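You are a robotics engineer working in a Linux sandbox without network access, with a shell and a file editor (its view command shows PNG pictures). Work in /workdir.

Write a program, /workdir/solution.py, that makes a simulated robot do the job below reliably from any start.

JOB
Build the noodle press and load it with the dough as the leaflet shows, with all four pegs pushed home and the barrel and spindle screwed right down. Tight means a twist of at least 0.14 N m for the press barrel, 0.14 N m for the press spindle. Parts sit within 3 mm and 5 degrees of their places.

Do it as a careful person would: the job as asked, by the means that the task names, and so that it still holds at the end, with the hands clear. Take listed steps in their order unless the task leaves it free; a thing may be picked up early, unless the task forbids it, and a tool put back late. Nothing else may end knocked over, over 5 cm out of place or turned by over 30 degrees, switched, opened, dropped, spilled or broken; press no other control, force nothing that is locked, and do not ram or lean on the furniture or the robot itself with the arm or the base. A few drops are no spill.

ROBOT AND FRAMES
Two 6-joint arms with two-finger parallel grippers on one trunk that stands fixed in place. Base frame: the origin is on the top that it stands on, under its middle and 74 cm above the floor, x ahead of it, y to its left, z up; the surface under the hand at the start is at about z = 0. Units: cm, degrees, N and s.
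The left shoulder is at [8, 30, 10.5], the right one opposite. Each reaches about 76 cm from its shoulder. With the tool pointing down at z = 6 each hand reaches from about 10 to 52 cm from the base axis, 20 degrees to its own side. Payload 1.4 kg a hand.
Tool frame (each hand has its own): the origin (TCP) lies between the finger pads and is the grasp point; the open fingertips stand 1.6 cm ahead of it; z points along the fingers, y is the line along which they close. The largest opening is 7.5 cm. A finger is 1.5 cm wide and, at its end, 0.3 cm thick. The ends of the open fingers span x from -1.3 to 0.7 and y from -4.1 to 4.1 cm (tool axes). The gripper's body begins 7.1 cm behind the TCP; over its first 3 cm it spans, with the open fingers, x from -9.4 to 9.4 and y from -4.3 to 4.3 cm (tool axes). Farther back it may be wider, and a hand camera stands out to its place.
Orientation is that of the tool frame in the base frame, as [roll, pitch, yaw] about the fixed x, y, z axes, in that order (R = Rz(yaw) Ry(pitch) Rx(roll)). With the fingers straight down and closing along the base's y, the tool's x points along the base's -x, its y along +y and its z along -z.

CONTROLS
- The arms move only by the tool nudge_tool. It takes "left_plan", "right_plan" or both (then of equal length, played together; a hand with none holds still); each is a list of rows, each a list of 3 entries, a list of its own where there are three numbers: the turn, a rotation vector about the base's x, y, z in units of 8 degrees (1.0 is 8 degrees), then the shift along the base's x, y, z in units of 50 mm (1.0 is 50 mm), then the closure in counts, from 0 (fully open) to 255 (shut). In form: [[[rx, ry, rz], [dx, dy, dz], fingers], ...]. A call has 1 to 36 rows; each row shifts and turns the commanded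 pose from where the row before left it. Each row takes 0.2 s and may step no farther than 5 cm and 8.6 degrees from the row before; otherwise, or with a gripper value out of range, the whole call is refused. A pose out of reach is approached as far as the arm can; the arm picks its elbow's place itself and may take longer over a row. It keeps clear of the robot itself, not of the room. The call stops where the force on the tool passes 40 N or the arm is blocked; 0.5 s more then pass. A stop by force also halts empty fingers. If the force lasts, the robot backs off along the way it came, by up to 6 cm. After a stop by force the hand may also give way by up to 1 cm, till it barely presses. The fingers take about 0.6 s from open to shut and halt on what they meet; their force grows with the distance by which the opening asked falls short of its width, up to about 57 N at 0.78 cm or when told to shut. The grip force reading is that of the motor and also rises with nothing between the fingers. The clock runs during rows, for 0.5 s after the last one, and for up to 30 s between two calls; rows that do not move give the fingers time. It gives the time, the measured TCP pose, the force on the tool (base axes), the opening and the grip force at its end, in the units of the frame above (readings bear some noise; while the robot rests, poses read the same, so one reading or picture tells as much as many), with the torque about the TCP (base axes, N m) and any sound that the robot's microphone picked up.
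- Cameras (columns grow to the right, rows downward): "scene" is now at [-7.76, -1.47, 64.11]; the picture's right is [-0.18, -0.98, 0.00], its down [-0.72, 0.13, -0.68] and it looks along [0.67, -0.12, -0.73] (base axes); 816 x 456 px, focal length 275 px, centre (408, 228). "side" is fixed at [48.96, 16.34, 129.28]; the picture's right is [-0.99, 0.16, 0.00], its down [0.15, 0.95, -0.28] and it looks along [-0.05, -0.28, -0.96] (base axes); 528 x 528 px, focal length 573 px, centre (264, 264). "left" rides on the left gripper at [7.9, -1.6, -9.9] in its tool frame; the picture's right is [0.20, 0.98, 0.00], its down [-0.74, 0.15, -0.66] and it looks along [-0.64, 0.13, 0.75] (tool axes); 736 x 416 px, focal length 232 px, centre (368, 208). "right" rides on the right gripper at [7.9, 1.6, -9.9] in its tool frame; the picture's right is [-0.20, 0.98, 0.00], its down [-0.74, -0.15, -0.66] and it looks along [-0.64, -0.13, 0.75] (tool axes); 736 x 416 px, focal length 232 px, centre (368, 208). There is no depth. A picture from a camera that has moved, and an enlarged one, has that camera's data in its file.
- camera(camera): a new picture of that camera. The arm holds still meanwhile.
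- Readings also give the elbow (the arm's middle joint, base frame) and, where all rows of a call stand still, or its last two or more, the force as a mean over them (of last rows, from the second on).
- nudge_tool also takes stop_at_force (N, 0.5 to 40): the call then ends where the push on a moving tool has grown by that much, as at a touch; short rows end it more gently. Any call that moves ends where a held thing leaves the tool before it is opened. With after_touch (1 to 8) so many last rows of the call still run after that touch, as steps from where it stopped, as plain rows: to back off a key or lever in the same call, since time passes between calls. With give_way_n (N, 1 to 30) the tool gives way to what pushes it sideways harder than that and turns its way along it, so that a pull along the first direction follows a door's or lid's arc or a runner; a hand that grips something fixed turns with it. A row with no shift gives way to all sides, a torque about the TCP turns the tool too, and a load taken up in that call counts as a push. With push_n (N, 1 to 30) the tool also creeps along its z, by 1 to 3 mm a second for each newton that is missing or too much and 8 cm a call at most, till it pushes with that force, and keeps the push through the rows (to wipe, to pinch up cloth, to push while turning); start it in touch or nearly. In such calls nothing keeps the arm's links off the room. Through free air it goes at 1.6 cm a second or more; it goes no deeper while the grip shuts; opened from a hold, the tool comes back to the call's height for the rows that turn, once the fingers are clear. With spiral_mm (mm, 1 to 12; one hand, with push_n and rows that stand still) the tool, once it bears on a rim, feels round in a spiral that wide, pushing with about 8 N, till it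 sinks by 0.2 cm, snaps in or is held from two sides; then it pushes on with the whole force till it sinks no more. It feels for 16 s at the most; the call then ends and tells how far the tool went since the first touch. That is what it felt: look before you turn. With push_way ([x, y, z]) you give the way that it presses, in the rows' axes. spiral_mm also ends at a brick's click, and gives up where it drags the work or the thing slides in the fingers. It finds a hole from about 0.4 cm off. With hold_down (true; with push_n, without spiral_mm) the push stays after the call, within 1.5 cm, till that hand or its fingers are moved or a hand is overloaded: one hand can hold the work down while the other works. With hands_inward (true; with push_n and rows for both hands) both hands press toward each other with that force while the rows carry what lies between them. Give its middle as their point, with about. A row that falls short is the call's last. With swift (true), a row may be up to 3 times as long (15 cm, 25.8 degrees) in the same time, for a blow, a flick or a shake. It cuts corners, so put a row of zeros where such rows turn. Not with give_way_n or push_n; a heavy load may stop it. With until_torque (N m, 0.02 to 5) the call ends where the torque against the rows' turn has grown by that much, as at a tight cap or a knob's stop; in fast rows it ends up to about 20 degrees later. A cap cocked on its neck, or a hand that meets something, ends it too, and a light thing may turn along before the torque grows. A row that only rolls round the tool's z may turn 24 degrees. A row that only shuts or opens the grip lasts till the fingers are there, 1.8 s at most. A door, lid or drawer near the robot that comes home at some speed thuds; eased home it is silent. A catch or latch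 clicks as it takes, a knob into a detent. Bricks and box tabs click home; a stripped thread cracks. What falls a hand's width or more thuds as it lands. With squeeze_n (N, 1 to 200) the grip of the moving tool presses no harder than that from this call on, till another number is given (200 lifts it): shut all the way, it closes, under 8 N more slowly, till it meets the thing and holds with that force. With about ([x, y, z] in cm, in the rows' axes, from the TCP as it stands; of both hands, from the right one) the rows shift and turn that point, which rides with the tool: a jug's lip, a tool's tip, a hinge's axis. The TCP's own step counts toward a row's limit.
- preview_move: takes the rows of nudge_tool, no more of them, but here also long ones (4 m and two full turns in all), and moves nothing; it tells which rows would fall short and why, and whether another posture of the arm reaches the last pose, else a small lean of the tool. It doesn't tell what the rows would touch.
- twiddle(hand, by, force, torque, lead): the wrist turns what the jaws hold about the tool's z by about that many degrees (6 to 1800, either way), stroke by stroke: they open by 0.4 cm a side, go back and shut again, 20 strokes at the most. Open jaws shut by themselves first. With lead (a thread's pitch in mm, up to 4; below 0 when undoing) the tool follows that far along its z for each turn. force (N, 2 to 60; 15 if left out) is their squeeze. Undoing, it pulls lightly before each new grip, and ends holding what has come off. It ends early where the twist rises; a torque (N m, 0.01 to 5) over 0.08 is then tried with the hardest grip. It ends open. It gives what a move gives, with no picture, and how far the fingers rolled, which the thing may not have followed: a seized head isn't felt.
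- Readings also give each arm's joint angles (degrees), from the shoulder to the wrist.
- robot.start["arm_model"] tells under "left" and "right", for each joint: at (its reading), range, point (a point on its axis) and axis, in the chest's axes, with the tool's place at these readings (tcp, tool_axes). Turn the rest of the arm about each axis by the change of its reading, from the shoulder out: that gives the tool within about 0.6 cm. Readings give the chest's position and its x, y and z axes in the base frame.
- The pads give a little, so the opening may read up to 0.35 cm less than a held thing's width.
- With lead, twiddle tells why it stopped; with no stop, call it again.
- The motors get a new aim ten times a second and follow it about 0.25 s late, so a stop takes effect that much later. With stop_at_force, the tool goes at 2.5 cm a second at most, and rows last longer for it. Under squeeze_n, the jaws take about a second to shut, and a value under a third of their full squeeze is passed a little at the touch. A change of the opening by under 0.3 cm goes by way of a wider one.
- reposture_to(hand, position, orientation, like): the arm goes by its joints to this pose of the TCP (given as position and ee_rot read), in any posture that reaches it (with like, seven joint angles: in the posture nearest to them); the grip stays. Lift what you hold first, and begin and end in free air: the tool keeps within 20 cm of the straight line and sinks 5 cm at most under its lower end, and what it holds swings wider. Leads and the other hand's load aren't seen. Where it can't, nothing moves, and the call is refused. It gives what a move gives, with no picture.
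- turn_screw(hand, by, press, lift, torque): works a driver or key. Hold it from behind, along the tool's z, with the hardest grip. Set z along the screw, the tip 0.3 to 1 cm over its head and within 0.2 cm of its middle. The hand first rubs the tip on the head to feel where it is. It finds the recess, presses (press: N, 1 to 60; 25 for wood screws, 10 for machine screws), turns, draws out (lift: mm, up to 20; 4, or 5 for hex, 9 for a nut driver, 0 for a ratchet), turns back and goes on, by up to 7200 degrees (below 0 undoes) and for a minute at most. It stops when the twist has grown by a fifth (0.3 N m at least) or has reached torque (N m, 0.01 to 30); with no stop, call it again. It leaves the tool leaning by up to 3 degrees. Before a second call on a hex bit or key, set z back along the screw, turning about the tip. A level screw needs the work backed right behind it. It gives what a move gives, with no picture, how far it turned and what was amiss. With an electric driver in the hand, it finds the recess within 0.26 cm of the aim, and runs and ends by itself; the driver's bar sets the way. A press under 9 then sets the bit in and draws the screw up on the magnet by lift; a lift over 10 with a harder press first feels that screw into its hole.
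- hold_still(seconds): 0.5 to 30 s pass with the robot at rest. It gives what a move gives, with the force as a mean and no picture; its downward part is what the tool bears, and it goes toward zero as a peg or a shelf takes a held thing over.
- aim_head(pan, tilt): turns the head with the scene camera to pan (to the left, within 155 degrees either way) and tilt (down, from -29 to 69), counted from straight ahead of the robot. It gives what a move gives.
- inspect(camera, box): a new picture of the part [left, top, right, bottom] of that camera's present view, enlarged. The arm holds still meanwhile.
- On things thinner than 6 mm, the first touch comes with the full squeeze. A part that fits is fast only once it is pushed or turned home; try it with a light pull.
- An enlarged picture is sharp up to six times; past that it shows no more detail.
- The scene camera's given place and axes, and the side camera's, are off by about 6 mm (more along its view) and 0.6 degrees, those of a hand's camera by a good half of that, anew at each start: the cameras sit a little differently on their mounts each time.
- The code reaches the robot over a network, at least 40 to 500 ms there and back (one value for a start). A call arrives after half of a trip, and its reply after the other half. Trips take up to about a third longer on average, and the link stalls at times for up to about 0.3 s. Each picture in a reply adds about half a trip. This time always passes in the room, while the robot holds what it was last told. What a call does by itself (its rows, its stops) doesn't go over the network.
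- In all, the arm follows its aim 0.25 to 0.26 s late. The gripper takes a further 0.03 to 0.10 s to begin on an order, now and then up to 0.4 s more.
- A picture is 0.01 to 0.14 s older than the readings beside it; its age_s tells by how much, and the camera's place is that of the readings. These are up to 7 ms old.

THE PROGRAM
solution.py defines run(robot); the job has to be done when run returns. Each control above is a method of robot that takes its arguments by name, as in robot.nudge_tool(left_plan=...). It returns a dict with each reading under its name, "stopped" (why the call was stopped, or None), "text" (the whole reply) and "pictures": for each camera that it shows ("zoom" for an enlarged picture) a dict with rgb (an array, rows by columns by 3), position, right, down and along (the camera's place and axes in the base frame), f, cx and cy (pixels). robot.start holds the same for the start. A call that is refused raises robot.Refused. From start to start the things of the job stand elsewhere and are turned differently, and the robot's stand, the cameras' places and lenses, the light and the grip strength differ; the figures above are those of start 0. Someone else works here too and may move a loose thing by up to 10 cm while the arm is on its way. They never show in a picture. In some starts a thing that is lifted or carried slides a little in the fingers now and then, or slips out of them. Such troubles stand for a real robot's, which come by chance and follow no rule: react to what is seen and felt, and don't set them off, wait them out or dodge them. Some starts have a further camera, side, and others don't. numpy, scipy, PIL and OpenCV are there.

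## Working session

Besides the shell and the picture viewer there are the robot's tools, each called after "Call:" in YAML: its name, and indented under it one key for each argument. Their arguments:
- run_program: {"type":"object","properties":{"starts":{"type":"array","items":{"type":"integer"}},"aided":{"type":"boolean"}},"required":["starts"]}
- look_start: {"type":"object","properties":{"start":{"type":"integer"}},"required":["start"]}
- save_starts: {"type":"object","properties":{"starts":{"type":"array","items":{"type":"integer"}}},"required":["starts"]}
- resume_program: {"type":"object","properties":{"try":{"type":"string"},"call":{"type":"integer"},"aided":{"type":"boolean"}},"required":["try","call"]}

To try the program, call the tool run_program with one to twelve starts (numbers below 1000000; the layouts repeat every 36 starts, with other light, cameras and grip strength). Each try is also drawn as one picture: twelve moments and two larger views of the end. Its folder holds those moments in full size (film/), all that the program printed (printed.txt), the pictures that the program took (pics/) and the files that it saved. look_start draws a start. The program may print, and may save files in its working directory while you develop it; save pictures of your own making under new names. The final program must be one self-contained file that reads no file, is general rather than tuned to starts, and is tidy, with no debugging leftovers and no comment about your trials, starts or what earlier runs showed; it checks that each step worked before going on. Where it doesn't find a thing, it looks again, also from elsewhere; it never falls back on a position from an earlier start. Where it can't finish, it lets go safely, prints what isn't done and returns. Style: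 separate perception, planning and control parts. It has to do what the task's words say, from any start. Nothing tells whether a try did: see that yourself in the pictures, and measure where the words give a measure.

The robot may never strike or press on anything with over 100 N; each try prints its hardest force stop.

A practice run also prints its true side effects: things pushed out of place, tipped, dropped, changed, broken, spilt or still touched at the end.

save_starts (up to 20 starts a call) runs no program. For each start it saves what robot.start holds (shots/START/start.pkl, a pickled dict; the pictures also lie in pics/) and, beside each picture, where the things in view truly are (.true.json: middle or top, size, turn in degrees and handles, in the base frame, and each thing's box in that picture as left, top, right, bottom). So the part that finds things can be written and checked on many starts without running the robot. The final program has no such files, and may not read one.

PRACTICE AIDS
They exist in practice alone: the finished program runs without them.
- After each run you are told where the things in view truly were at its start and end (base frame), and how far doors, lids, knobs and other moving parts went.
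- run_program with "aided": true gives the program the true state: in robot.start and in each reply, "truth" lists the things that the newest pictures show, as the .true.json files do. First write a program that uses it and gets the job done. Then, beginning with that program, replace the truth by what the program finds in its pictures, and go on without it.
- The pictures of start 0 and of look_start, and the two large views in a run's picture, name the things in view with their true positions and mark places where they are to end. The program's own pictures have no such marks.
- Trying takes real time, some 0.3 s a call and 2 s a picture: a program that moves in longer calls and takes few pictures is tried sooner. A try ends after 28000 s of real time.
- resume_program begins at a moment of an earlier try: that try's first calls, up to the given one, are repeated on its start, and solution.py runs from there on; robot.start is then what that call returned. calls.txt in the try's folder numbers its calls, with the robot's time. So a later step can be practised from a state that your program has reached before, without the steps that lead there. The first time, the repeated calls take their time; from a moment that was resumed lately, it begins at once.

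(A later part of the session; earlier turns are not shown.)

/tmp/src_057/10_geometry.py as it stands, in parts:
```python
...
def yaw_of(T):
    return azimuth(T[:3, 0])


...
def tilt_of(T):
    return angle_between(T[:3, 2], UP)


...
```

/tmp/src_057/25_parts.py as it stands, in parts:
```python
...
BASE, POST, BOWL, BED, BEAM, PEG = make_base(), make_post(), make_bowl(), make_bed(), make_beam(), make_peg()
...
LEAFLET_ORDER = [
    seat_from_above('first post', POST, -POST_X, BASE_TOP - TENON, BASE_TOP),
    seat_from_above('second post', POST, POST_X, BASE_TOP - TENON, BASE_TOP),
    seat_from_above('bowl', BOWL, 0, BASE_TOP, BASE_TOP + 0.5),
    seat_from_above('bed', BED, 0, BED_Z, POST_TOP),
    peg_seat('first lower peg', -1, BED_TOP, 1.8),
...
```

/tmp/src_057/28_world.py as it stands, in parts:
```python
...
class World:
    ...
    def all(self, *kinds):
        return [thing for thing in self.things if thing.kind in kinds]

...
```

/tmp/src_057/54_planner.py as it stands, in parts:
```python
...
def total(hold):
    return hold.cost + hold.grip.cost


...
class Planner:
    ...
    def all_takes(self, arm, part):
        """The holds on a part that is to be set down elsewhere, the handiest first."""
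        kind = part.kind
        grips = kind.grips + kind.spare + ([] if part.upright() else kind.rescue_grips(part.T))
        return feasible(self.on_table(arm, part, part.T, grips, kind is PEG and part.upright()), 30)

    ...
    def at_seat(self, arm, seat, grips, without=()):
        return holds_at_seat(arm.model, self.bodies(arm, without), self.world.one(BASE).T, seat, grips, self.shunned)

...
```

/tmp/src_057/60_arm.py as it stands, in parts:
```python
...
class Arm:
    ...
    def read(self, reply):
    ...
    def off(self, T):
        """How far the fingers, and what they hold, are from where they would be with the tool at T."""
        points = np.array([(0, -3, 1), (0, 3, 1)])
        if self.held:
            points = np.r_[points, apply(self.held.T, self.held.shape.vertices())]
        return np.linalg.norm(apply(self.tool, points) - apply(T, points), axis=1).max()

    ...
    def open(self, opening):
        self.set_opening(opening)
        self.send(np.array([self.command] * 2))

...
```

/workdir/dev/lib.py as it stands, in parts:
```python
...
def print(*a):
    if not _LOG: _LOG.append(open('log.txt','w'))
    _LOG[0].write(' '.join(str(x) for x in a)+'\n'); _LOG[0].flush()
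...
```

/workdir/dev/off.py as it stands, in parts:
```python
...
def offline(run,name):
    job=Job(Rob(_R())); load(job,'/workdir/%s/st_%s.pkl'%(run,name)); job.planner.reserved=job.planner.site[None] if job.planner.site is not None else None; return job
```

```bash
cd /workdir; cat src/54_planner.py
```

```text
# A move: an arm takes a part by a hold; put is where it sets it down for a new grip, if it has to.
Move = namedtuple('Move', 'cost arm part take put')
# A turning: each stroke begins with the grip at this heading on the press and turns clockwise by span.
Turning = namedtuple('Turning', 'cost arm grip heading span')


def total(hold):
    return hold.cost + hold.grip.cost


def gap_to_base(poses, points):
    """About the least level gap between points and a base, for many poses or many sets of points."""
    local = np.abs(apply(inverse(poses), points))
    return np.maximum(local[..., 0] - 11.5, local[..., 1] - 5.5).min(-1)


def feasible(holds, count):
    return sorted((hold for hold in holds if np.isfinite(hold.cost)), key=total)[:count]


def least_cost(holds_by_arm):
    return min((total(hold) for holds in holds_by_arm.values() for hold in holds), default=np.inf)


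class Planner:
    """Chooses the press's site, and the arm and the grip for each part."""
    PARK = np.r_[-30, FOLDED]
    REGRIP = 3.5      # what it costs to put a part down and take it anew

    def __init__(self, world, arms):
        self.world, self.arms = world, arms
        self.site = None
        self.reserved = None      # poses of the base that no part may be set down near
        self.shunned = []         # poses of a tool at which something has gone wrong in this step

    def bodies(self, arm, without=()):
        """What is in an arm's way while the other one is parked."""
        other, = (one for one in self.arms if one is not arm)
        return self.world.bodies(without) + [(arm_shape(other.model, self.PARK), ORIGIN)]

    def on_table(self, arm, part, T, grips, askew=False):
        floor = min(apply(T, part.kind.shape.vertices())[:, 2].min(), self.world.floor_at(T[:3, 3]) + 0.15)
        return holds_on_table(arm.model, self.bodies(arm, [part]), floor, part.kind, T, grips, self.shunned, askew)

    def all_takes(self, arm, part):
        """The holds on a part that is to be set down elsewhere, the handiest first."""
        kind = part.kind
        grips = kind.grips + kind.spare + ([] if part.upright() else kind.rescue_grips(part.T))
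        return feasible(self.on_table(arm, part, part.T, grips, kind is PEG and part.upright()), 30)

    def takes(self, part):
        """For each arm the handiest holds in which a part can be set down upright."""
        return {arm: [take for take in self.all_takes(arm, part) if spare_height(take.grip.pose, 0) > -0.1][:6]
                for arm in self.arms}

    def at_seat(self, arm, seat, grips, without=()):
        return holds_at_seat(arm.model, self.bodies(arm, without), self.world.one(BASE).T, seat, grips, self.shunned)

    def choose_site(self):
        """A place for the base between the trays, at which the arms can do every step."""
        base, trays = self.world.one(BASE), self.world.trays()
        sites = np.array([shift(x, y, 0) @ rot_z(90 + 0.7 * azimuth((x - 6, y)) + turn)
                          for x in np.arange(29, 42, 1.5) for y in np.arange(-16, 24, 1.0)
                          for turn in (-30, -20, -10, 0, 10, 20, 30)])
        skins = apply(sites, BASE.skin)
        x, y = sites[:, 0, 3], sites[:, 1, 3]
        turn = np.arctan2(sites[:, 1, 0], sites[:, 0, 0]) / RAD - 90 - 0.7 * np.arctan2(y, x - 6) / RAD
        gap = Obstacles([(tray.shape, tray.T) for tray in trays]).gap(skins)
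        cost = ((x - 34) / 3.5) ** 2 + (y / 9) ** 2 + (turn / 12) ** 2 + 0.5 * (3 - gap) ** 2
        cost[(gap < 0.8) | (self.world.floor_at(skins).max(1) > 0)] = np.inf
        for part in self.world.things:
            if part.kind in KIT and part is not base:
                cost += 1.5 * self.crowds_site(sites, part)
        best = np.inf, None
        for _ in range(14):
            k = cost.argmin()
            if np.isinf(cost[k]) or cost[k] > best[0] - 6:
                break
            work = self.work_at(sites[k])
            best = min(best, (0.5 * cost[k] + work, sites[k]), key=lambda pair: pair[0])
            cost[(np.hypot(x - x[k], y - y[k]) < 2.5) & (abs(turn - turn[k]) < 5)] = np.inf
        if best[1] is None:
            raise Stuck('there is no place on the table at which the arms can build the press')
        self.site = best[1]

    @staticmethod
    def crowds_site(sites, part):
        """Whether a part is in the way of a press at each of these sites."""
        return gap_to_base(sites, apply(part.T, part.kind.skin)) < (1.5 if part.kind is POST else 3.0)

    def in_the_way(self, way):
        """The parts that the base would come too near on a way, or at its end."""
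        found = []
        for part in self.world.things:
            if part.kind in KIT and part.kind is not BASE:
                gaps = gap_to_base(way, apply(part.T, part.kind.skin))
                if gaps.min() < min(1.5, gaps[0] - 0.2) or self.crowds_site(way[-1], part):
                    found.append(part)
        return found

    def way_for_base(self):
        """Level poses that lead the base to the site, past as few parts as may be."""
        base = self.world.one(BASE)
        start = shift(*base.T[:2, 3], 0) @ rot_z(yaw_of(base.T))
        fixed = Obstacles(self.world.bodies([thing for thing in self.world.things if thing.kind in KIT]))
        turn = wrap(yaw_of(self.site) - yaw_of(start), 180)
        middle = (start[:3, 3] + self.site[:3, 3]) / 2
        best = np.inf, None
        for turn, aside, share in itertools.product((turn, turn - np.copysign(180, turn)), grid((-8, -8), (8, 8), 4),
                                                    (0.5, 0, 1)):
            via = shift(middle + aside) @ rot_z(yaw_of(start) + share * turn)
            goal = shift(self.site[:3, 3]) @ rot_z(yaw_of(start) + turn)
            way = np.r_[start[None], straight(start, via, 2), straight(via, goal, 2)]
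            cost = 0.1 * length(aside) + 0.02 * abs(turn) + 0.3 * abs(share - 0.5)
            if abs(turn) < 115 and cost < best[0]:
                gaps = fixed.gap(apply(shift(HOVER * UP) @ way, BASE.skin))
                cost += 30 * (gaps.min() < min(0.7, gaps[0] - 0.2))
                cost += sum(30 if part.kind is POST else 2 for part in self.in_the_way(way))
                best = min(best, (cost, way), key=lambda pair: pair[0])
        self.reserved = best[1]
        return best[1]

    def move_along(self, way):
        """The move that brings the base farthest along a way; it is put down on the last of the poses given."""
        base = self.world.one(BASE)
        flat = self.world.floor_at(apply(way, BASE.skin)).max(1) == 0
        best = Move(np.inf, None, base, None, None)
        for arm in self.arms:
            room = Room(arm.model, self.bodies(arm, [base]))
            for take in feasible(self.on_table(arm, base, base.T, BASE.grips), 120):
                tools = way @ inverse(base.T) @ take.tool
                costs = np.maximum(room.reach_cost(tools)[1], room.reach_cost(shift(HOVER * UP) @ tools)[1])
                ends = np.flatnonzero(np.isfinite(np.cumsum(costs)) & flat)
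                if len(ends) and ends[-1] > 0:
                    end = ends[-1] + 1
                    cost = total(take) + costs[:end].max() + (end < len(way)) * (4 + 6 * (1 - end / len(way)))
                    if cost < best.cost:
                        cost += room.cost(shift(0.5 * HOVER * UP) @ tools[:end], OPEN).max()
                        best = min(best, Move(cost, arm, base, take, way[:end]), key=lambda move: move.cost)
        if np.isinf(best.cost):
            raise Stuck('no arm can bring the base between the arms')
        return best

    def work_at(self, site):
        """How awkward all steps together are with the base at a site, even if it turns a little there."""
        world = World()
        world.things = self.world.trays() + [Thing(BASE, site)]
        trial, work = Planner(world, self.arms), 0.0
        for seat in LEAFLET_ORDER:
            for turn in (-5, 2, 0) if seat.kind is BEAM else (0,):
                world.one(BASE).T = site @ rot_z(turn)
                work += min(total(hold) for arm in self.arms for hold in trial.at_seat(arm, seat, seat.kind.grips))
            world.set_seat(seat, seat.pose)
            try:
                work += total(trial.pinch_for(seat)[1]) if seat.kind is PEG else 0
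                work += trial.turning_for(seat).cost - 2 if seat.kind in TURNING_GRIPS else 0
            except Stuck:
                return np.inf
            if np.isinf(work):
                break
        return work

    def spots(self, part, rest, away_from_site=1.5):
        """Poses at which a part could rest so with room round it, and how tight it is there."""
        kind = part.kind
        yaws = np.arange(0, (kind.period or 1) if rest is ORIGIN else 360, 20)
        poses = (shift(grid((6, -56), (62, 56), 3.5))[:, None] @ rot_z(yaws) @ rest).reshape(-1, 4, 4)
        floors = self.world.floor_at(apply(poses, kind.skin))
        poses[:, 2, 3] += floors.max(1)
        skins = apply(poses, kind.skin)
        gap = Obstacles(self.world.bodies([part])).gap(skins)
        from_site = gap_to_base(self.site, skins)
        from_way = np.min([gap_to_base(T, skins) for T in self.reserved], 0)
        free = ((np.ptp(floors, axis=1) == 0) & self.world.over_table(skins, 5).all(1) & (gap > 1.0)
                & (from_site > away_from_site) & (from_way > 2.2))
        return poses[free], (0.4 * (3 - gap) + 2 * np.exp(-from_site / 6))[free]

    @staticmethod
    def reach_costs(arm, kind, poses, holds):
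        """For each hold's grip and each pose, a first guess at the cost from the arm's reach alone."""
        turns = kind.turns[::2] if len(kind.turns) > 2 else kind.turns
        room = Room(arm.model, [])
        return np.array([total(hold) + room.reach_cost(poses[:, None] @ turns @ hold.grip.pose)[1].min(1)
                         for hold in holds]).reshape(len(holds), len(poses))

    def regrip(self, part, takes, gives, away_from_site=1.5):
        """The best move that takes a part by one of takes, and sets it down for one of gives."""
        poses, cost = self.spots(part, ORIGIN, away_from_site)
        cost = cost + 0.01 * np.linalg.norm(poses[:, :3, 3] - part.T[:3, 3], axis=1)
        guess = cost.copy()
        for holds in (takes, gives):
            guess += np.concatenate([self.reach_costs(arm, part.kind, poses, holds[arm]) for arm in holds]
                                    + [np.full((1, len(poses)), np.inf)]).min(0)
        best = Move(np.inf, None, part, None, None)
        for tried in range(70):
            k = guess.argmin()
            if np.isinf(guess[k]) or (tried > 12 and guess[k] > best.cost - 1.0):
                break
            guess += 0.25 * (np.linalg.norm(poses[:, :3, 3] - poses[k, :3, 3], axis=1) < 6)
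            guess[k] = np.inf
            put, again = (min(((total(a) + b.cost, arm, a, b) for arm in holds if holds[arm] for a, b in
                               zip(holds[arm], self.on_table(arm, part, poses[k], [h.grip for h in holds[arm]]))),
                              key=lambda option: option[0]) for holds in (takes, gives))
            if put[0] + again[0] + cost[k] < best.cost:
                best = Move(put[0] + again[0] + cost[k], put[1], part, put[2], poses[k])
        return best

    def spot_near(self, point, arm, part, grip, rest, then=()):
        """A pose near a point at which an arm can set a part down so, and take it again by one of the grips of then."""
        poses, cost = self.spots(part, rest, -20 if part.kind is BASE else 1.5)
        cost = cost + 0.08 * np.linalg.norm(poses[:, :3, 3] - point, axis=1)
        near = np.argsort(cost)[:2000]
        poses, cost, needs = poses[near], cost[near], [grips for grips in ([grip], then) if grips]
        for grips in needs:
            cost += self.reach_costs(arm, part.kind, poses, [Hold(0, one, None, None, None) for one in grips]).min(0)
        return next((poses[k] for k in np.argsort(cost)[:40] if np.isfinite(cost[k])
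                     and all(feasible(self.on_table(arm, part, poses[k], grips), 1) for grips in needs)), None)

    def spot_for(self, arm):
        """A pose near by at which an arm can set down the part that it holds, upright if it can."""
        part = arm.held
        for _, rest in part.kind.hanging(arm.grip)[:8]:
            spot = self.spot_near(arm.tool[:3, 3], arm, part, arm.grip, rest)
            if spot is not None:
                return spot
        raise Stuck('there is no place to set the %s down' % part.kind.name)

    def rescue(self, part):
        """A move that brings a part before an arm, as nearly upright as may be; let go, it tips the rest of the way."""
        options = [Move(total(take) + cost, arm, part, take, rest) for arm in self.arms
                   for take in self.all_takes(arm, part) for cost, rest in part.kind.hanging(take.grip)[:4]]
        for move in sorted(options, key=lambda move: move.cost)[:24]:
            arm, lies = move.arm, part.kind.falls_to(move.put)[0] > max(tilt_of(part.T) - 30, 0)
            then = part.kind.righting_grips(move.put) if lies else []
            if then or not lies:
                before_arm = arm.linkage.foot * [1, 0.9, 0] + 28 * X
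                spot = self.spot_near(before_arm, arm, part, move.take.grip, move.put, then)
                if spot is not None:
                    return move._replace(put=spot)
        return Move(np.inf, None, part, None, None)

    def next_move(self, parts, gives):
        """The first move toward having one of parts in a hand by one of the grips of gives."""
        best = min((Move(total(take) + give.cost, arm, part, take, None) for part in parts for arm in gives
                    for take, give in zip(self.on_table(arm, part, part.T, part.kind.grips), gives[arm])),
                   key=lambda move: move.cost)
        ends = {arm: feasible(gives[arm], 4) for arm in gives}
        if best.cost > least_cost(ends) + self.REGRIP:
            takes = {part: self.takes(part) for part in parts}
            for part in sorted(parts, key=lambda part: least_cost(takes[part]))[:2]:
                move = self.regrip(part, takes[part], ends)
                best = min(best, move._replace(cost=move.cost + self.REGRIP - 1.5), key=lambda move: move.cost)
        for part in parts:
            if np.isinf(best.cost) and any(ends.values()):
                best = self.rescue(part)
        return best

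    def move_to_seat(self, seat):
        """The next move for a seat. A part on the press goes first, then a fallen post, and a doubtful part last."""
        parts = self.world.all(seat.kind)
        if not parts:
            raise Stuck('the %s is not found' % seat.name)
        press = Obstacles([(self.world.press_shape(), self.world.one(BASE).T)])

        def rank(part):
            on_press = part.bottom() > 1.5 and press.gap(apply(part.T, part.kind.skin)[None])[0] < 0.5
            return self.world.doubts_about(part), not on_press, part.upright() or part.kind is not POST

        for _, group in itertools.groupby(sorted(parts, key=rank), rank):
            group = list(group)
            move = self.next_move(group, {arm: self.at_seat(arm, seat, seat.kind.grips, group) for arm in self.arms})
            if np.isfinite(move.cost):
                return move
        raise Stuck('no arm can take the %s and bring it to its place' % seat.kind.name)

    def view_of(self, seat):
        """The arm and the hold from before which a hand's camera shows a seat."""
        options = [(arm, hold) for arm in self.arms
                   for hold in holds_at_seat(arm.model, self.bodies(arm, [seat]), self.world.one(BASE).T, seat,
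                                             seat.kind.grips, self.shunned)]
        arm, hold = min(options, key=lambda option: total(option[1]))
        if np.isinf(hold.cost):
            raise Stuck('no arm gets to the place of the %s' % seat.name)
        return arm, hold

    def pinch_for(self, seat):
        """The arm and the hold for pushing a peg home."""
        outward = max(seat.distance(self.world.seated[seat]) - 2.0, 0) * seat.entry
        T = self.world.one(BASE).T @ shift(outward) @ seat.pose
        options = [(arm, hold) for arm in self.arms
                   for hold in best_holds(Room(arm.model, self.bodies(arm)), PINCHES, T[None], [], self.shunned)]
        arm, hold = min(options, key=lambda option: total(option[1]))
        if np.isinf(hold.cost):
            raise Stuck('no arm can push the %s home' % seat.name)
        return arm, hold

    def turning_for(self, seat):
        """The best way to screw a part down, stroke by stroke."""
        kind, step = seat.kind, 5.0
        places = self.world.one(BASE).T @ shift(np.outer((0, seat.drop), UP)) @ seat.pose
        headings = np.arange(0, 360, step)
        options = []
        for arm in self.arms:
            room = Room(arm.model, self.bodies(arm, [seat]), [(kind.shape, places[1])])
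            for grip in TURNING_GRIPS[kind]:
                tools = places[:, None] @ rot_z(headings) @ grip.pose
                costs = room.cost(tools.reshape(-1, 4, 4), opening_for(grip.width, 0.6)).reshape(2, -1).max(0)
                for span in (105, 95, 90) if kind is SPINDLE else (70, 60, 45):
                    worst = np.max([np.roll(costs, k) for k in range(int(span / step) + 1)], 0)
                    k = worst.argmin()
                    options.append(Turning(worst[k] + grip.cost + 120 / span, arm, grip, headings[k], span))
        best = min(options, key=lambda option: option.cost)
        if np.isinf(best.cost):
            raise Stuck('no arm can screw the %s down' % seat.name)
        return best

    def move_off_site(self, part):
        """A move that sets a part down away from the site, handy for its own step."""
        seat = next(seat for seat in LEAFLET_ORDER if seat.kind is part.kind)
        gives = {arm: feasible(holds_at_seat(arm.model, [], self.site, seat, part.kind.grips), 6) for arm in self.arms}
        move = self.regrip(part, self.takes(part), gives, 4.5)
        if np.isinf(move.cost):
            move = self.rescue(part)
        if np.isinf(move.cost):
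            raise Stuck('the %s cannot be moved out of the way' % part.kind.name)
        return move

    def lookouts(self, arm):
        """Postures all round the arm's foot, high over the table, from which to search it."""
        places = [(arm.linkage.foot * [1, 1, 0] + radius * rot_z(bearing)[:3, 0] + 16 * UP, bearing)
                  for radius in (21, 30, 40) for bearing in np.arange(-100, 101, 20)]
        tools = [hand_at(place, bearing + turn, 10) for place, bearing in places for turn in (0, -70, 70)]
        return self.roomy(arm, np.array(tools))

    def roomy(self, arm, tools):
        """The postures for those poses of the tool that are far from all things, the easiest first."""
        room = Room(arm.model, self.bodies(arm))
        q, cost = room.reach_cost(tools)
        q, cost = q[np.isfinite(cost)], (cost + 0.03 * np.arange(len(cost)))[np.isfinite(cost)]
        if not len(q):
            return q
        roomy = np.all(room.leeway(q, OPEN, None) > [2.9, 8], 1)
        return q[roomy][np.argsort(cost[roomy])]

    def viewpoints(self, arm, target, variant):
        """Postures high over the table from which the hand camera sees a point, the roomiest first."""
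        foot = arm.linkage.foot
        tilt, swing, roll, aside = ((8, 0, 0, 0), (22, 14, 30, 25), (15, -14, -30, -25), (30, 0, 0, 40))[variant]
        tools = []
        for radius, extra in itertools.product((22, 27, 33), (0, -12, 12, -30, 30)):
            place = foot + radius * rot_z(azimuth(target - foot) + aside + extra)[:3, 0]
            place[2] = 14 + tilt / 5
            tools.append(hand_at(place, azimuth(target - place), tilt) @ rot_x(swing) @ rot_z(roll))
        return self.roomy(arm, np.array(tools))
```

```bash
cd /workdir; cat src/52_holds.py; cat src/50_room.py
```

```text
# ======================================================================
# Planning: how to hold a part, and where to put it
# ======================================================================

# A hold: the tool's pose on the part, the part's pose, and where the empty hand comes from or leaves to.
Hold = namedtuple('Hold', 'cost grip tool part back')
FINGER_GAP = 0.9
BACK_OFF = 4.5
HOVER = 2.2         # the base is carried so high
STANDOFF = 1.2      # a part waits so far from the press before it goes in


def opening_for(width, gap=FINGER_GAP):
    return np.minimum(width + 2 * gap, OPEN)


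def best_holds(room, grips, poses, way, shunned, gap=FINGER_GAP, extra=0.0, from_above=False):
    """For each grip the best hold on a part at one of poses, from which it can be shifted along way.

    Holds near the shunned poses of the tool, at which something has gone wrong, cost more.
    A hand that comes from above sees more of a small part than one that comes along its fingers."""
    tools = poses @ np.array([grip.pose for grip in grips])[:, None]
    poses = np.broadcast_to(poses, tools.shape)
    widths = np.array([grip.width for grip in grips])[:, None] + np.zeros(tools.shape[:2])

    def add(cost, moved_tools, opening, share):
        alive = np.isfinite(cost)
        cost = cost.copy()
        if alive.any():
            cost[alive] += share * room.cost(moved_tools[alive], opening[alive])
        return cost

    cost = add(np.zeros(widths.shape) + extra, tools, opening_for(widths, gap), 1.0)
    alive = np.isfinite(cost)
    if room.handles and alive.any():
        cost[alive] += np.where(room.catches(tools[alive], widths[alive]), np.inf, 0)
    for T in shunned:
        cost += 2.5 * ((np.linalg.norm(tools[..., :3, 3] - T[:3, 3], axis=-1) < 7)
                       & (np.sum(tools[..., :3, :3] * T[:3, :3], (-1, -2)) > 1 + 2 * np.cos(14 * RAD)))
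    for offset in way:
        cost = add(cost, shift(offset) @ tools, widths, 0.7 / len(way))
    backward = -tools[..., :3, 2]
    options = []
    level_way = unit(backward * [1, 1, 0] + 0.1 * UP)
    prices = (0.5, 0.0, 0.7) if from_above else (0.0, 0.1, 0.2)
    for direction, lean, price in zip((backward, UP + 0 * backward, level_way), (0, 0, 10), prices):
        option = np.where(np.sum(direction * backward, -1) < 0.55, np.inf, cost + price)
        back, half_way = (shift(share * BACK_OFF * direction) @ tools @ rot_y(-share * lean) for share in (1, 0.5))
        for stop in (back, half_way):
            option = add(option, stop, opening_for(widths, gap), 0.25)
        options.append((option, back))
    costs, backs = (np.array(values) for values in zip(*options))
    holds = []
    for g, grip in enumerate(grips):
        option, p = np.unravel_index(costs[:, g].argmin(), costs[:, g].shape)
        holds.append(Hold(costs[option, g, p], grip, tools[g, p], poses[g, p], backs[option, g, p]))
    return holds


def lift_for(kind):
    """How far a part is raised from the table."""
    return {POST: 3.5, SPINDLE: 3.7, BASE: HOVER}.get(kind, 2.5)


def way_up(kind, T, bodies):
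    """The shifts by which a part is taken up from T. It has to come clear of the press; a peg first leaves its post."""
    if kind is BASE or T[2, 3] < BASE_TOP:
        return [lift_for(kind) * UP]
    obstacles, skin = Obstacles(bodies), apply(T, kind.skin)
    pulls = np.outer(np.arange(0, 4.5 if kind is PEG else 0.1, 0.5), -T[:3, 0])
    pull = pulls[np.argmax(obstacles.gap(skin + pulls[:, None] + 1.2 * UP) > 0.4)]
    lifts = pull + np.outer(np.arange(lift_for(kind), 20), UP)
    lift = lifts[np.argmax(obstacles.gap(skin + lifts[:, None]) > 0.1)]
    return [pull, lift] if pull.any() else [lift]


ASKEW = np.array(list(itertools.product((0, -15, 15, -28, 28), (0, -10, 10))))      # degrees of turn and of lean


def askew_poses(grip):
    """Poses beside a peg's own from which the shutting fingers turn it into this grip."""
    pad, across = apply(grip.pose, (0.1, 0, 0.9)), np.cross(grip.pose[:3, 1], UP)
    rise = np.abs(np.sin(ASKEW[:, 1] * RAD)) * (grip.width / 2 + 1.2)
    return shift(np.outer(rise, UP)) @ turned_about(pad, UP, ASKEW[:, 0]) @ turned_about(pad, across, ASKEW[:, 1])


def holds_on_table(model, bodies, floor, kind, T, grips, shunned=(), askew=False):
    """The holds for picking a part up at T, or for putting it down there."""
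    room = Room(model, bodies, [(kind.shape, T)], floor)
    poses = np.array([askew_poses(grip) for grip in grips]) if askew else kind.turns
    extra = np.abs(ASKEW) @ (0.03, 0.12) if askew else 0.0
    *pull, lift = way_up(kind, T, bodies)
    way = [*pull, *np.linspace(sum(pull, 0 * UP), lift, int(lift[2] / 4) + 2)[1:]]
    return best_holds(room, grips, T @ poses, way, shunned, extra=extra, from_above=kind is PEG)


def holds_at_seat(model, bodies, press, seat, grips, shunned=()):
    """The holds for bringing a part to its seat."""
    T = press @ shift(seat.offset(seat.drop)) @ seat.pose
    distances = np.linspace(seat.drop, seat.travel + STANDOFF, int((seat.travel - seat.drop) / 4) + 2)[1:]
    way = [press[:3, :3] @ (seat.offset(distance) - seat.offset(seat.drop)) for distance in distances]
    room = Room(model, bodies, [(seat.kind.shape, T)])
    return best_holds(room, grips, T @ seat.kind.turns, way, shunned, 0.5)


# ======================================================================
# Planning: free room and ways through it
# ======================================================================

class Stuck(Exception):
    """A step can't be done as things stand."""


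FOLDED = np.array([-20.0, 78, 72, 90, 0])      # the outer five joints of an arm that is drawn in and up


def arm_balls(model, q, opening):
    """Centres and radii of balls that cover fingertips, fingers, palm and links, for many postures."""
    frames = model.frames(q)
    finger = FINGER_POINTS + np.multiply.outer(np.broadcast_to(opening, len(q)), [[0, 0.5, 0]])
    fingers = apply(frames[6], np.concatenate([finger, finger * [1, -1, 1]], 1))
    tips = np.tile(FINGER_POINTS[:, 2] > -1.5, 2)
    links = np.concatenate([apply(frames[joint], balls[:, :3]) for joint, balls in LINK_BALLS.items()], 1)
    return [(fingers[:, tips], 0.0), (fingers[:, ~tips], 0.0),
            (apply(frames[6], model.palm[:, :3]), model.palm[:, 3]),
            (links, np.concatenate(list(LINK_BALLS.values()))[:, 3])]


def self_gap(linkage, q, opening):
    """How much nearer the robot would let the hand come to the feet, the shoulder and the upper arm."""
    finger = np.array([(-0.3, 0.1, -0.25), (0, 1.7, -5.9), (-4.3, -1.8, -6.4)])
    finger = finger + np.multiply.outer(np.broadcast_to(opening, len(q)), [[0, 0.5, 0]])
    camera = np.tile([8.5, -2 * linkage.sign, -11.1], (len(q), 1, 1))
    frames = linkage.frames(q)
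    centres = apply(frames[6], np.concatenate([finger, finger * [1, -1, 1], camera], 1))
    from_feet = np.min([np.abs(centres - [6, y, 0]) for y in (-30, 30)], 0) - [0, 6.9, 4.5]
    from_shoulder = centres - apply(frames[1], [(0, 0, 0)]) + 0.6 * UP
    from_upper_arm = np.abs(apply(inverse(frames[1]), centres) - 13 * UP) - 13 * UP
    gaps = np.min([np.linalg.norm(np.maximum(from_feet, 0), axis=-1) - 3.7,
                   np.linalg.norm(from_shoulder, axis=-1) - 4.5,
                   np.linalg.norm(np.maximum(from_upper_arm, 0), axis=-1) - 3.8], 0)
    return (gaps - [1.6, 1.5, 4.9, 1.6, 1.5, 4.9, 2.2]).min(1)


def arm_shape(model, q):
    """An arm's bulk as convex solids."""
    _, (fingers, _), (palm, radii), _ = arm_balls(model, q[None], OPEN)
    frames = model.frames(q)
    groups = [(apply(frames[joint], balls[:, :3]), balls[:, 3]) for joint, balls in LINK_BALLS.items()]
    tips = apply(frames[6], [(0, side * 4.1, 1.6) for side in (-1, 1)])
    groups += [(palm[0], radii), (np.r_[fingers[0], tips], np.zeros(len(fingers[0]) + 2))]
    rays = unit([ray for ray in itertools.product((-1, 0, 1), repeat=3) if any(ray)])
    shape = Shape()
    for centres, radii in groups:
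        outermost = np.argmax(centres @ rays.T + radii[:, None], 0)
        shape.solid(centres[outermost] + (radii[outermost, None] + 0.2) * rays)
    return shape


class Room:
    """The room that one arm has. Its fingers may touch the handled thing, which stands on floor."""
    LEAST = np.array([0.03, 0.25, 0.35, 1.0])
    WANTED = np.array([0.8, 1.3, 1.8, 3.0])
    CRUISING = np.array([2.5, 8.0])      # gap to things and height above the table on the way

    def __init__(self, model, bodies, handled=(), floor=0.0):
        self.model, self.floor = model, floor
        self.others, self.handled, self.handles = Obstacles(bodies), Obstacles(handled), bool(handled)

    def gaps(self, q, opening):
        """The gaps of fingertips, fingers, palm and links to things, and their heights."""
        groups = arm_balls(self.model, q, opening)
        gaps = np.stack([self.others.gap(*group) for group in groups], 1)
        gaps[:, 2] = np.minimum(gaps[:, 2], self_gap(self.model.linkage, q, opening) - 0.15)
        for k in (2, 3):
            gaps[:, k] = np.minimum(gaps[:, k], self.handled.gap(*groups[k]))
        (palm, radii), (links, thickness) = groups[2:]
        upper_arm = len(LINK_BALLS[1])
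        apart = np.linalg.norm(palm[:, :, None] - links[:, None, :upper_arm], axis=-1)
        gaps[:, 3] = np.minimum(gaps[:, 3], (apart - radii[:, None] - thickness[:upper_arm]).min((1, 2)))
        return gaps, np.stack([(centres[..., 2] - radii).min(1) for centres, radii in groups], 1)

    def reach_cost(self, tools):
        q = self.model.solve(tools)
        margin = self.model.linkage.margin(q)
        near = np.maximum(margin, 0)
        return q, np.where(margin > 0, 2 * np.exp(-near / 7) + 3 * np.exp(-near / 2), np.inf)

    def cost(self, tools, opening):
        """How cramped the arm is with its tool at each of these poses; infinite where it can't be."""
        q, cost = self.reach_cost(tools)
        reached = np.isfinite(cost)
        if reached.any():
            gaps, heights = self.gaps(q[reached], np.broadcast_to(opening, cost.shape)[reached])
            heights -= self.floor
            heights[:, 0] += np.where(heights[:, 0] > 0.05, 1, -1)
            gaps = np.minimum(gaps, heights)
            cramped = 3 * np.sum(np.maximum(1 - gaps / self.WANTED, 0) ** 2, 1)
            cost[reached] += np.where((gaps < self.LEAST).any(1), np.inf, cramped)
        return cost

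    def catches(self, tools, widths):
        """Whether the fingertips would catch another thing as they shut to these widths."""
        tips = FINGER_POINTS[FINGER_POINTS[:, 2] > -1.5]
        sweep = np.concatenate([tips + np.multiply.outer(widths / 2 + short, [[0, 1, 0]]) for short in (0.05, 0.5)], 1)
        return self.others.gap(apply(tools, np.concatenate([sweep, sweep * [1, -1, 1]], 1))) < 0

    def leeway(self, q, opening, load):
        """The least gap and height of the arm and of the points that it carries in its tool's frame."""
        gaps, heights = self.gaps(q, opening)
        leeway = np.c_[gaps.min(1), heights.min(1)]
        if load is not None:
            points = apply(self.model.tool(q), load)
            leeway = np.minimum(leeway, np.c_[self.others.gap(points), points[..., 2].min(1)])
        return leeway

    def way_out(self, T, opening, load=None):
        """The end of the best straight move, up or back, that gets the tool clear of things."""
        backward = -T[:3, 2]
        flat = unit(backward * [1, 1, 0] + 0.05 * UP)
        best = -np.inf, T
        for direction in unit([UP, UP + backward, backward, flat + backward, flat]):
            tools = shift(np.outer(np.arange(0, 9.1, 0.75), direction)) @ T
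            q, cost = self.reach_cost(tools)
            count = np.isfinite(np.cumsum(cost[1:])).sum() + 1
            if count > 1 and np.isfinite(q[0]).all():
                gaps, heights = self.leeway(q[:count], opening, load).T
                worst = np.minimum.accumulate(np.minimum(gaps - min(gaps[0], 1.0), 0))
                scores = 6 * worst + gaps + 0.3 * np.minimum(heights, self.CRUISING[1])
                best = max(best, (scores.max(), tools[scores.argmax()]), key=lambda pair: pair[0])
        return best[1]

    def detours(self, start, goal, count, wild, random):
        """Postures beside the straight way. Unless wild, they leave the tool's tilt as it is."""
        linkage = self.model.linkage
        line = start + np.clip(random.uniform(-0.3, 1.3, (count, 1)), 0, 1) * (goal - start)
        tools = linkage.tool(line)
        offsets = (random.normal(size=(count, 3)) * [0.7, 0.7, 0.5] + 0.7 * UP) * random.uniform(2, 18, (count, 1))
        nodes = linkage.solve(shift(offsets) @ tools)
        folded = np.c_[line[:, 0], np.tile(FOLDED, (count, 1))]
        nodes = np.where(np.isfinite(nodes), nodes, line)
        nodes += min(1, 3 * wild) * random.random((count, 1)) ** 2 * (folded - nodes)
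        return nodes + wild * random.normal(size=nodes.shape) * random.random((count, 1)) * [25, 25, 30, 45, 45, 70]

    def exits(self, start):
        """Postures that lie straight above, behind and around one."""
        T = self.model.linkage.tool(start)
        rays = (rot_z(np.arange(0, 360, 45))[:, None] @ rot_y([-10, -45]))[..., :3, 0].reshape(-1, 3)
        q = self.model.linkage.solve(shift(np.r_[8 * rays, [4 * UP, 9 * UP, 15 * UP, -8 * T[:3, 2]]]) @ T)
        return q[np.isfinite(q).all(1)]

    def route(self, start, goal, opening, load=None):
        """Postures that lead from start to goal with room to spare, on straight lines of the joints."""
        linkage = self.model.linkage
        ends = np.array([start, goal])
        end_leeway = self.leeway(ends, opening, load)
        least_margin = min(linkage.margin(ends).min(), 5) - 1
        random = np.random.default_rng(0)

        def free(q):
            away = np.linalg.norm((q[:, None] - ends) * JOINT_SCALE, axis=-1)
            needed = np.minimum(self.CRUISING, (end_leeway + away[..., None] * [0.15, 0.5 * slack]).min(1))
            return np.all(self.leeway(q, opening, load) > needed * slack - 0.25, 1) & (linkage.margin(q) > least_margin)

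        for count, slack, wild in ((40, 1.0, 0), (100, 0.8, 0.15), (200, 0.6, 0.4), (400, 0.4, 1)):
            if free(joint_line(start, goal)).all():
                return ends
            trees = [Tree(end, free, self.exits(end)) for end in ends]
            for k, target in enumerate(self.detours(start, goal, count, wild, random)):
                one, other = trees[::-1] if k % 2 else trees
                one.grow(target)
                if other.grow(one.nodes[-1]):
                    return shortened(trees[0].last_branch()[::-1] + trees[1].last_branch()[1:], free)
        raise Stuck('there is no free way for the arm')


JOINT_SCALE = np.array([0.7, 0.7, 0.6, 0.35, 0.35, 0.2])      # about how many cm a degree moves the hand


def joint_line(a, b):
    return np.linspace(a, b, int(length((b - a) * JOINT_SCALE) / 1.3) + 3)


class Tree:
    """Postures that are linked to a root by free lines."""

    def __init__(self, root, free, first_targets):
        self.nodes, self.parents, self.free = [root], [None], free
        for target in first_targets:
            self.grow(target, 0)

    def grow(self, target, parent=None):
        """Goes from the nearest node toward a target as far as the way is free; tells whether it gets there."""
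        if parent is None:
            parent = np.linalg.norm((np.array(self.nodes) - target) * JOINT_SCALE, axis=1).argmin()
        line = joint_line(self.nodes[parent], target)
        steps = np.cumprod(self.free(line[1:])).sum()
        arrived = steps == len(line) - 1
        if arrived or steps > 2:
            for step in list(range(6, steps - 2, 6)) + [steps if arrived else steps - 1]:
                self.nodes.append(line[step])
                self.parents.append(parent)
                parent = len(self.nodes) - 1
        return arrived

    def last_branch(self):
        branch = [len(self.nodes) - 1]
        while self.parents[branch[-1]] is not None:
            branch.append(self.parents[branch[-1]])
        return [self.nodes[k] for k in branch]


def shortened(way, free):
    """The way without the corners that can be cut."""
    for _ in range(2):
        fine, way = np.concatenate([joint_line(a, b)[:-1:4] for a, b in zip(way, way[1:])] + [way[-1:]]), way[:1]
        at, way = 0, list(way)
        while at < len(fine) - 1:
            farthest_first = range(len(fine) - 1, at + 1, -1)
            at = next((k for k in farthest_first if free(joint_line(fine[at], fine[k])).all()), at + 1)
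            way.append(fine[at])
        way.reverse()
    return np.array(way)
```

```bash
cd /workdir; export OMP_NUM_THREADS=1; cat > /tmp/d64.py <<'E'
exec(open('/workdir/dev/off.py').read()); job=offline('runs/058_start64','t11')
pl=job.planner
for t in job.world.things: print(t.kind.name, np.round(t.T[:3,3],1), round(yaw_of(t.T)), round(tilt_of(t.T)))
peg=job.world.all(PEG)[0]
seat=[s for s in LEAFLET_ORDER if s.kind is PEG][-1]
for arm in job.arms if hasattr(job,'arms') else pl.arms:
    print(arm.side if hasattr(arm,'side') else arm, [(round(total(h),1)) for h in pl.all_takes(arm,peg)])
    print(' seat',[round(total(h),1) for h in pl.at_seat(arm,seat,PEG.grips,[peg])])
E
python /tmp/d64.py; grep -n "def make_peg" -A48 src/25_parts.py; grep -E "MISHAP|PLAN|STATE" runs/058_start64/log.txt | tail -30
```

```text
frame tray [35.9 47.2 -0. ] -101 0
fittings tray [ 35.9 -17.1   0.1] -90 0
peg [  4.5 -16.1   0. ] 118 0
spindle [ 47.2 -21.8   0.4] -18 0
base [33.3 10.8 -0. ] 105 0
left []
 seat [np.float64(inf), np.float64(inf), np.float64(inf), np.float64(inf), np.float64(inf), np.float64(inf), np.float64(inf), np.float64(inf), np.float64(inf), np.float64(inf), np.float64(inf), np.float64(inf), np.float64(inf), np.float64(3.0), np.float64(1.6), np.float64(1.4)]
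right []
 seat [np.float64(inf), np.float64(inf), np.float64(inf), np.float64(inf), np.float64(inf), np.float64(inf), np.float64(inf), np.float64(inf), np.float64(inf), np.float64(inf), np.float64(inf), np.float64(inf), np.float64(inf), np.float64(inf), np.float64(inf), np.float64(inf)]
175:def make_peg():
176-    shape = Shape(0.2).loft([(0.03, 0.77, 0.77), (1.77, 0.77, 0.77)], shift(-1.6, 0, 0), 0.25)
177-    shape.loft([(-0.83, 0.46, 0.47), (1.7, 0.46, 0.47), (2.4, 0.26, 0.26)], shift(0, 0, 0.46) @ rot_y(90), 0.25)
178-    grips = [Grip(tips_at(-1.7, 0.3, 0, tilt), 1.55, 0) for tilt in (-15, 0, 20, 35, 43, 47)]
179-    grips += [Grip(tips_at(-1.6, 0.3, 180, tilt), 1.55, 0.3) for tilt in (-15, 0, 20, 35)]
180-    grips += [Grip(tips_at(-1.6, 1.02, heading, tilt), 1.55, 0.6) for heading in (-90, 90) for tilt in (32, 40, 47)]
181-    spare = [Grip(tips_at(-1.6, 0.3, heading, -28), 1.55, 0.2) for heading in (0, 180)]
182-    spare += [Grip(tips_at(-1.6, 1.02, heading, tilt), 1.55, 0.6) for heading in (-90, 90) for tilt in (-20, 0, 16)]
183-    spare += [Grip(tips_at(x, 0.2, heading, tilt), 0.93, 0.7)
184-              for x in (0.4, 1.3) for heading in (0, 180) for tilt in (-20, 0, 20)]
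185-    falls = [rot_y(nose) @ rot_x(roll) for roll, nose in ((90, 4), (-90, 4), (180, 0), (180, 18), (0, -90))]
186-    handles = [Handle((0, 0, 0.55), X, 4.77), Handle((0.6, 0, 0.46), Y, 0.93), Handle((-1.6, 0, 0.9), Y, 1.55),
187-               Handle((-1.6, 0, 0.9), Z, 1.75)]
188-    return Kind('peg', shape, 'dark wood', 360, grips, spare, falls, handles, weight=0.1)
189-
190-
191-# The open hand round a peg's head and its post, above the shaft; the hand shuts to push the peg home.
192-PINCHES = [Grip(tips_at(-1.4, 1.25, heading, tilt), 5.7, abs(tilt - 75) / 40)
193-           for heading in (-90, 90) for tilt in (45, 55, 65, 75, 86)]
194-
195-
196-def make_die():
197-    shape = Shape(0.2).lathe([(1.38, 0, 0.4), (1.57, 0.2, 0.4), (1.57, 0.54, 0), (1.95, 0.54, 1), (1.95, 1.35, 0.4),
198-                              (1.8, 1.5, 0.6)])
199-    grips = [Grip(tips_at(0, 0.75, 0, tilt), 3.9, abs(tilt - 15) / 40) for tilt in (0, 15, 30, 42)]
200-    return Kind('die', shape, 'brass', 0, grips, [], [rot_y(180)], [Handle((0, 0, 0.9), None, 3.9)],
201-                weight=1.0, squeeze=30)
202-
203-
204-def make_barrel():
205-    shape = Shape(0.25).lathe([(2.4, 0, 1), (2.4, 6.2, 1)])
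206-    shape.ring(2.15, 6.2, 1.5)
207-    grips = [Grip(tips_at(0, 3.4, 0, tilt), 4.8, abs(tilt - 35) / 40) for tilt in (0, 20, 35, 45, 55)]
208-    return Kind('barrel', shape, 'brass', 0, grips, [], [rot_y(90)],
209-                [Handle((0, 0, 3.6), None, 4.8), Handle((0, 0, 3.1), Z, 6.2)], weight=2.4, squeeze=30)
210-
211-
212-def make_dough():
213-    shape = Shape(0.2).lathe([(1.42, 0, 0.3), (1.75, 0.3, 0.6), (1.8, 1.4, 0), (1.75, 2.5, 1), (1.42, 2.8, 1)])
214-    grips = [Grip(tips_at(0, 1.3, 0, tilt), 3.6, abs(tilt - 25) / 40) for tilt in (0, 20, 32, 45)]
215-    return Kind('dough', shape, 'white', 0, grips, [], [rot_y(90)],
216-                [Handle((0, 0, 1.6), None, 3.6), Handle((0, 0, 1.4), Z, 2.8)], weight=0.3, squeeze=1, give=0.65)
217-
218-
219-def make_plunger():
220-    shape = Shape(0.2).lathe([(1.72, 0, 0.3), (1.9, 0.18, 0.6), (1.9, 1.4, 1), (1.0, 1.4, 0.4), (1.0, 4.6, 0.4),
221-                              (0.8, 4.8, 0.4)])
222-    grips = [Grip(tips_at(0, 2.6, 0, tilt), 2.0, abs(tilt - 25) / 40) for tilt in (0, 20, 32, 45, 55)]
223-    return Kind('plunger', shape, 'pale wood', 0, grips, [], [rot_y(105)],
#141 t290  PLAN right peg (23.64 -26.23 0.49 y71.0 t0.0) cost 4.3 grip 5 w1.6 tool tilt 47 head 71 put None cpu 0.1
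#161 t325 STATE s04 real 380 rss 363
#172 t350 STATE t04 real 401 rss 363
#172 t350  PLAN left peg (27.42 -17.54 0.50 y-89.7 t0.0) cost 3.0 grip 5 w1.6 tool tilt 47 head -90 put None cpu 0.1
#195 t399 STATE s05 real 450 rss 363
#207 t430 STATE t05 real 477 rss 363
#207 t430  PLAN right die (9.65 -2.37 -0.05 y-7.6 t0.0) cost 1.6 grip 3 w3.9 tool tilt 42 head 157 put None cpu 0.0
#232 t476 STATE s06 real 544 rss 363
#232 t476  PLAN left barrel (35.99 -10.66 0.53 y-13.3 t0.1) cost 0.2 grip 2 w4.8 tool tilt 35 head -28 put None cpu 0.1
#253 t520 STATE s07 real 597 rss 363
#356 t740 STATE t07 real 929 rss 363
#356 t740  PLAN right dough (32.31 -25.17 0.45 y-32.0 t0.1) cost 1.9 grip 3 w3.6 tool tilt 45 head 73 put None cpu 0.1
#382 t795 STATE s08 real 986 rss 363
#382 t795  PLAN right plunger (35.55 -18.20 0.49 y-22.9 t0.0) cost 0.6 grip 3 w2.0 tool tilt 45 head -38 put None cpu 0.1
#407 t837 STATE s09 real 1039 rss 363
#407 t837  PLAN left beam (24.57 49.20 0.56 y87.7 t0.1) cost 1.9 grip 5 w4.2 tool tilt 46 head 88 put None cpu 0.0
#433 t890 STATE s10 real 1104 rss 363
#433 t890  PLAN right peg (11.73 -10.07 0.00 y23.8 t0.0) cost 3.6 grip 1 w1.6 tool tilt 0 head 24 put (30.50 -35.00 0.00 y20.0 t0.0) cpu 2.3
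#448 t924  PLAN right peg (30.50 -35.00 0.00 y20.0 t0.0) cost 1.1 grip 12 w1.6 tool tilt 47 head -70 put None cpu 0.1
#468 t959 STATE s11 real 1163 rss 363
#479 t982 STATE t11 real 1180 rss 363
#482 t987 MISHAP Stuck no arm can take the peg and bring it to its place move_to_seat < take_for < fit_part < do_step < insist
#497 t1006 MISHAP Stuck no arm can take the peg and bring it to its place move_to_seat < take_for < fit_part < do_step < insist
#512 t1024 MISHAP Stuck no arm can take the peg and bring it to its place move_to_seat < take_for < fit_part < do_step < insist
#527 t1043 MISHAP Stuck no arm can take the peg and bring it to its place move_to_seat < take_for < fit_part < do_step < insist
#542 t1061 MISHAP Stuck no arm can take the peg and bring it to its place move_to_seat < take_for < fit_part < do_step < insist
#557 t1079 MISHAP Stuck no arm can take the peg and bring it to its place move_to_seat < take_for < fit_part < do_step < insist
#572 t1097 MISHAP Stuck no arm can take the peg and bring it to its place move_to_seat < take_for < fit_part < do_step < insist
#587 t1115 MISHAP Stuck no arm can take the peg and bring it to its place move_to_seat < take_for < fit_part < do_step < insist
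#602 t1133 MISHAP Stuck no arm can take the peg and bring it to its place move_to_seat < take_for < fit_part < do_step < insist
```

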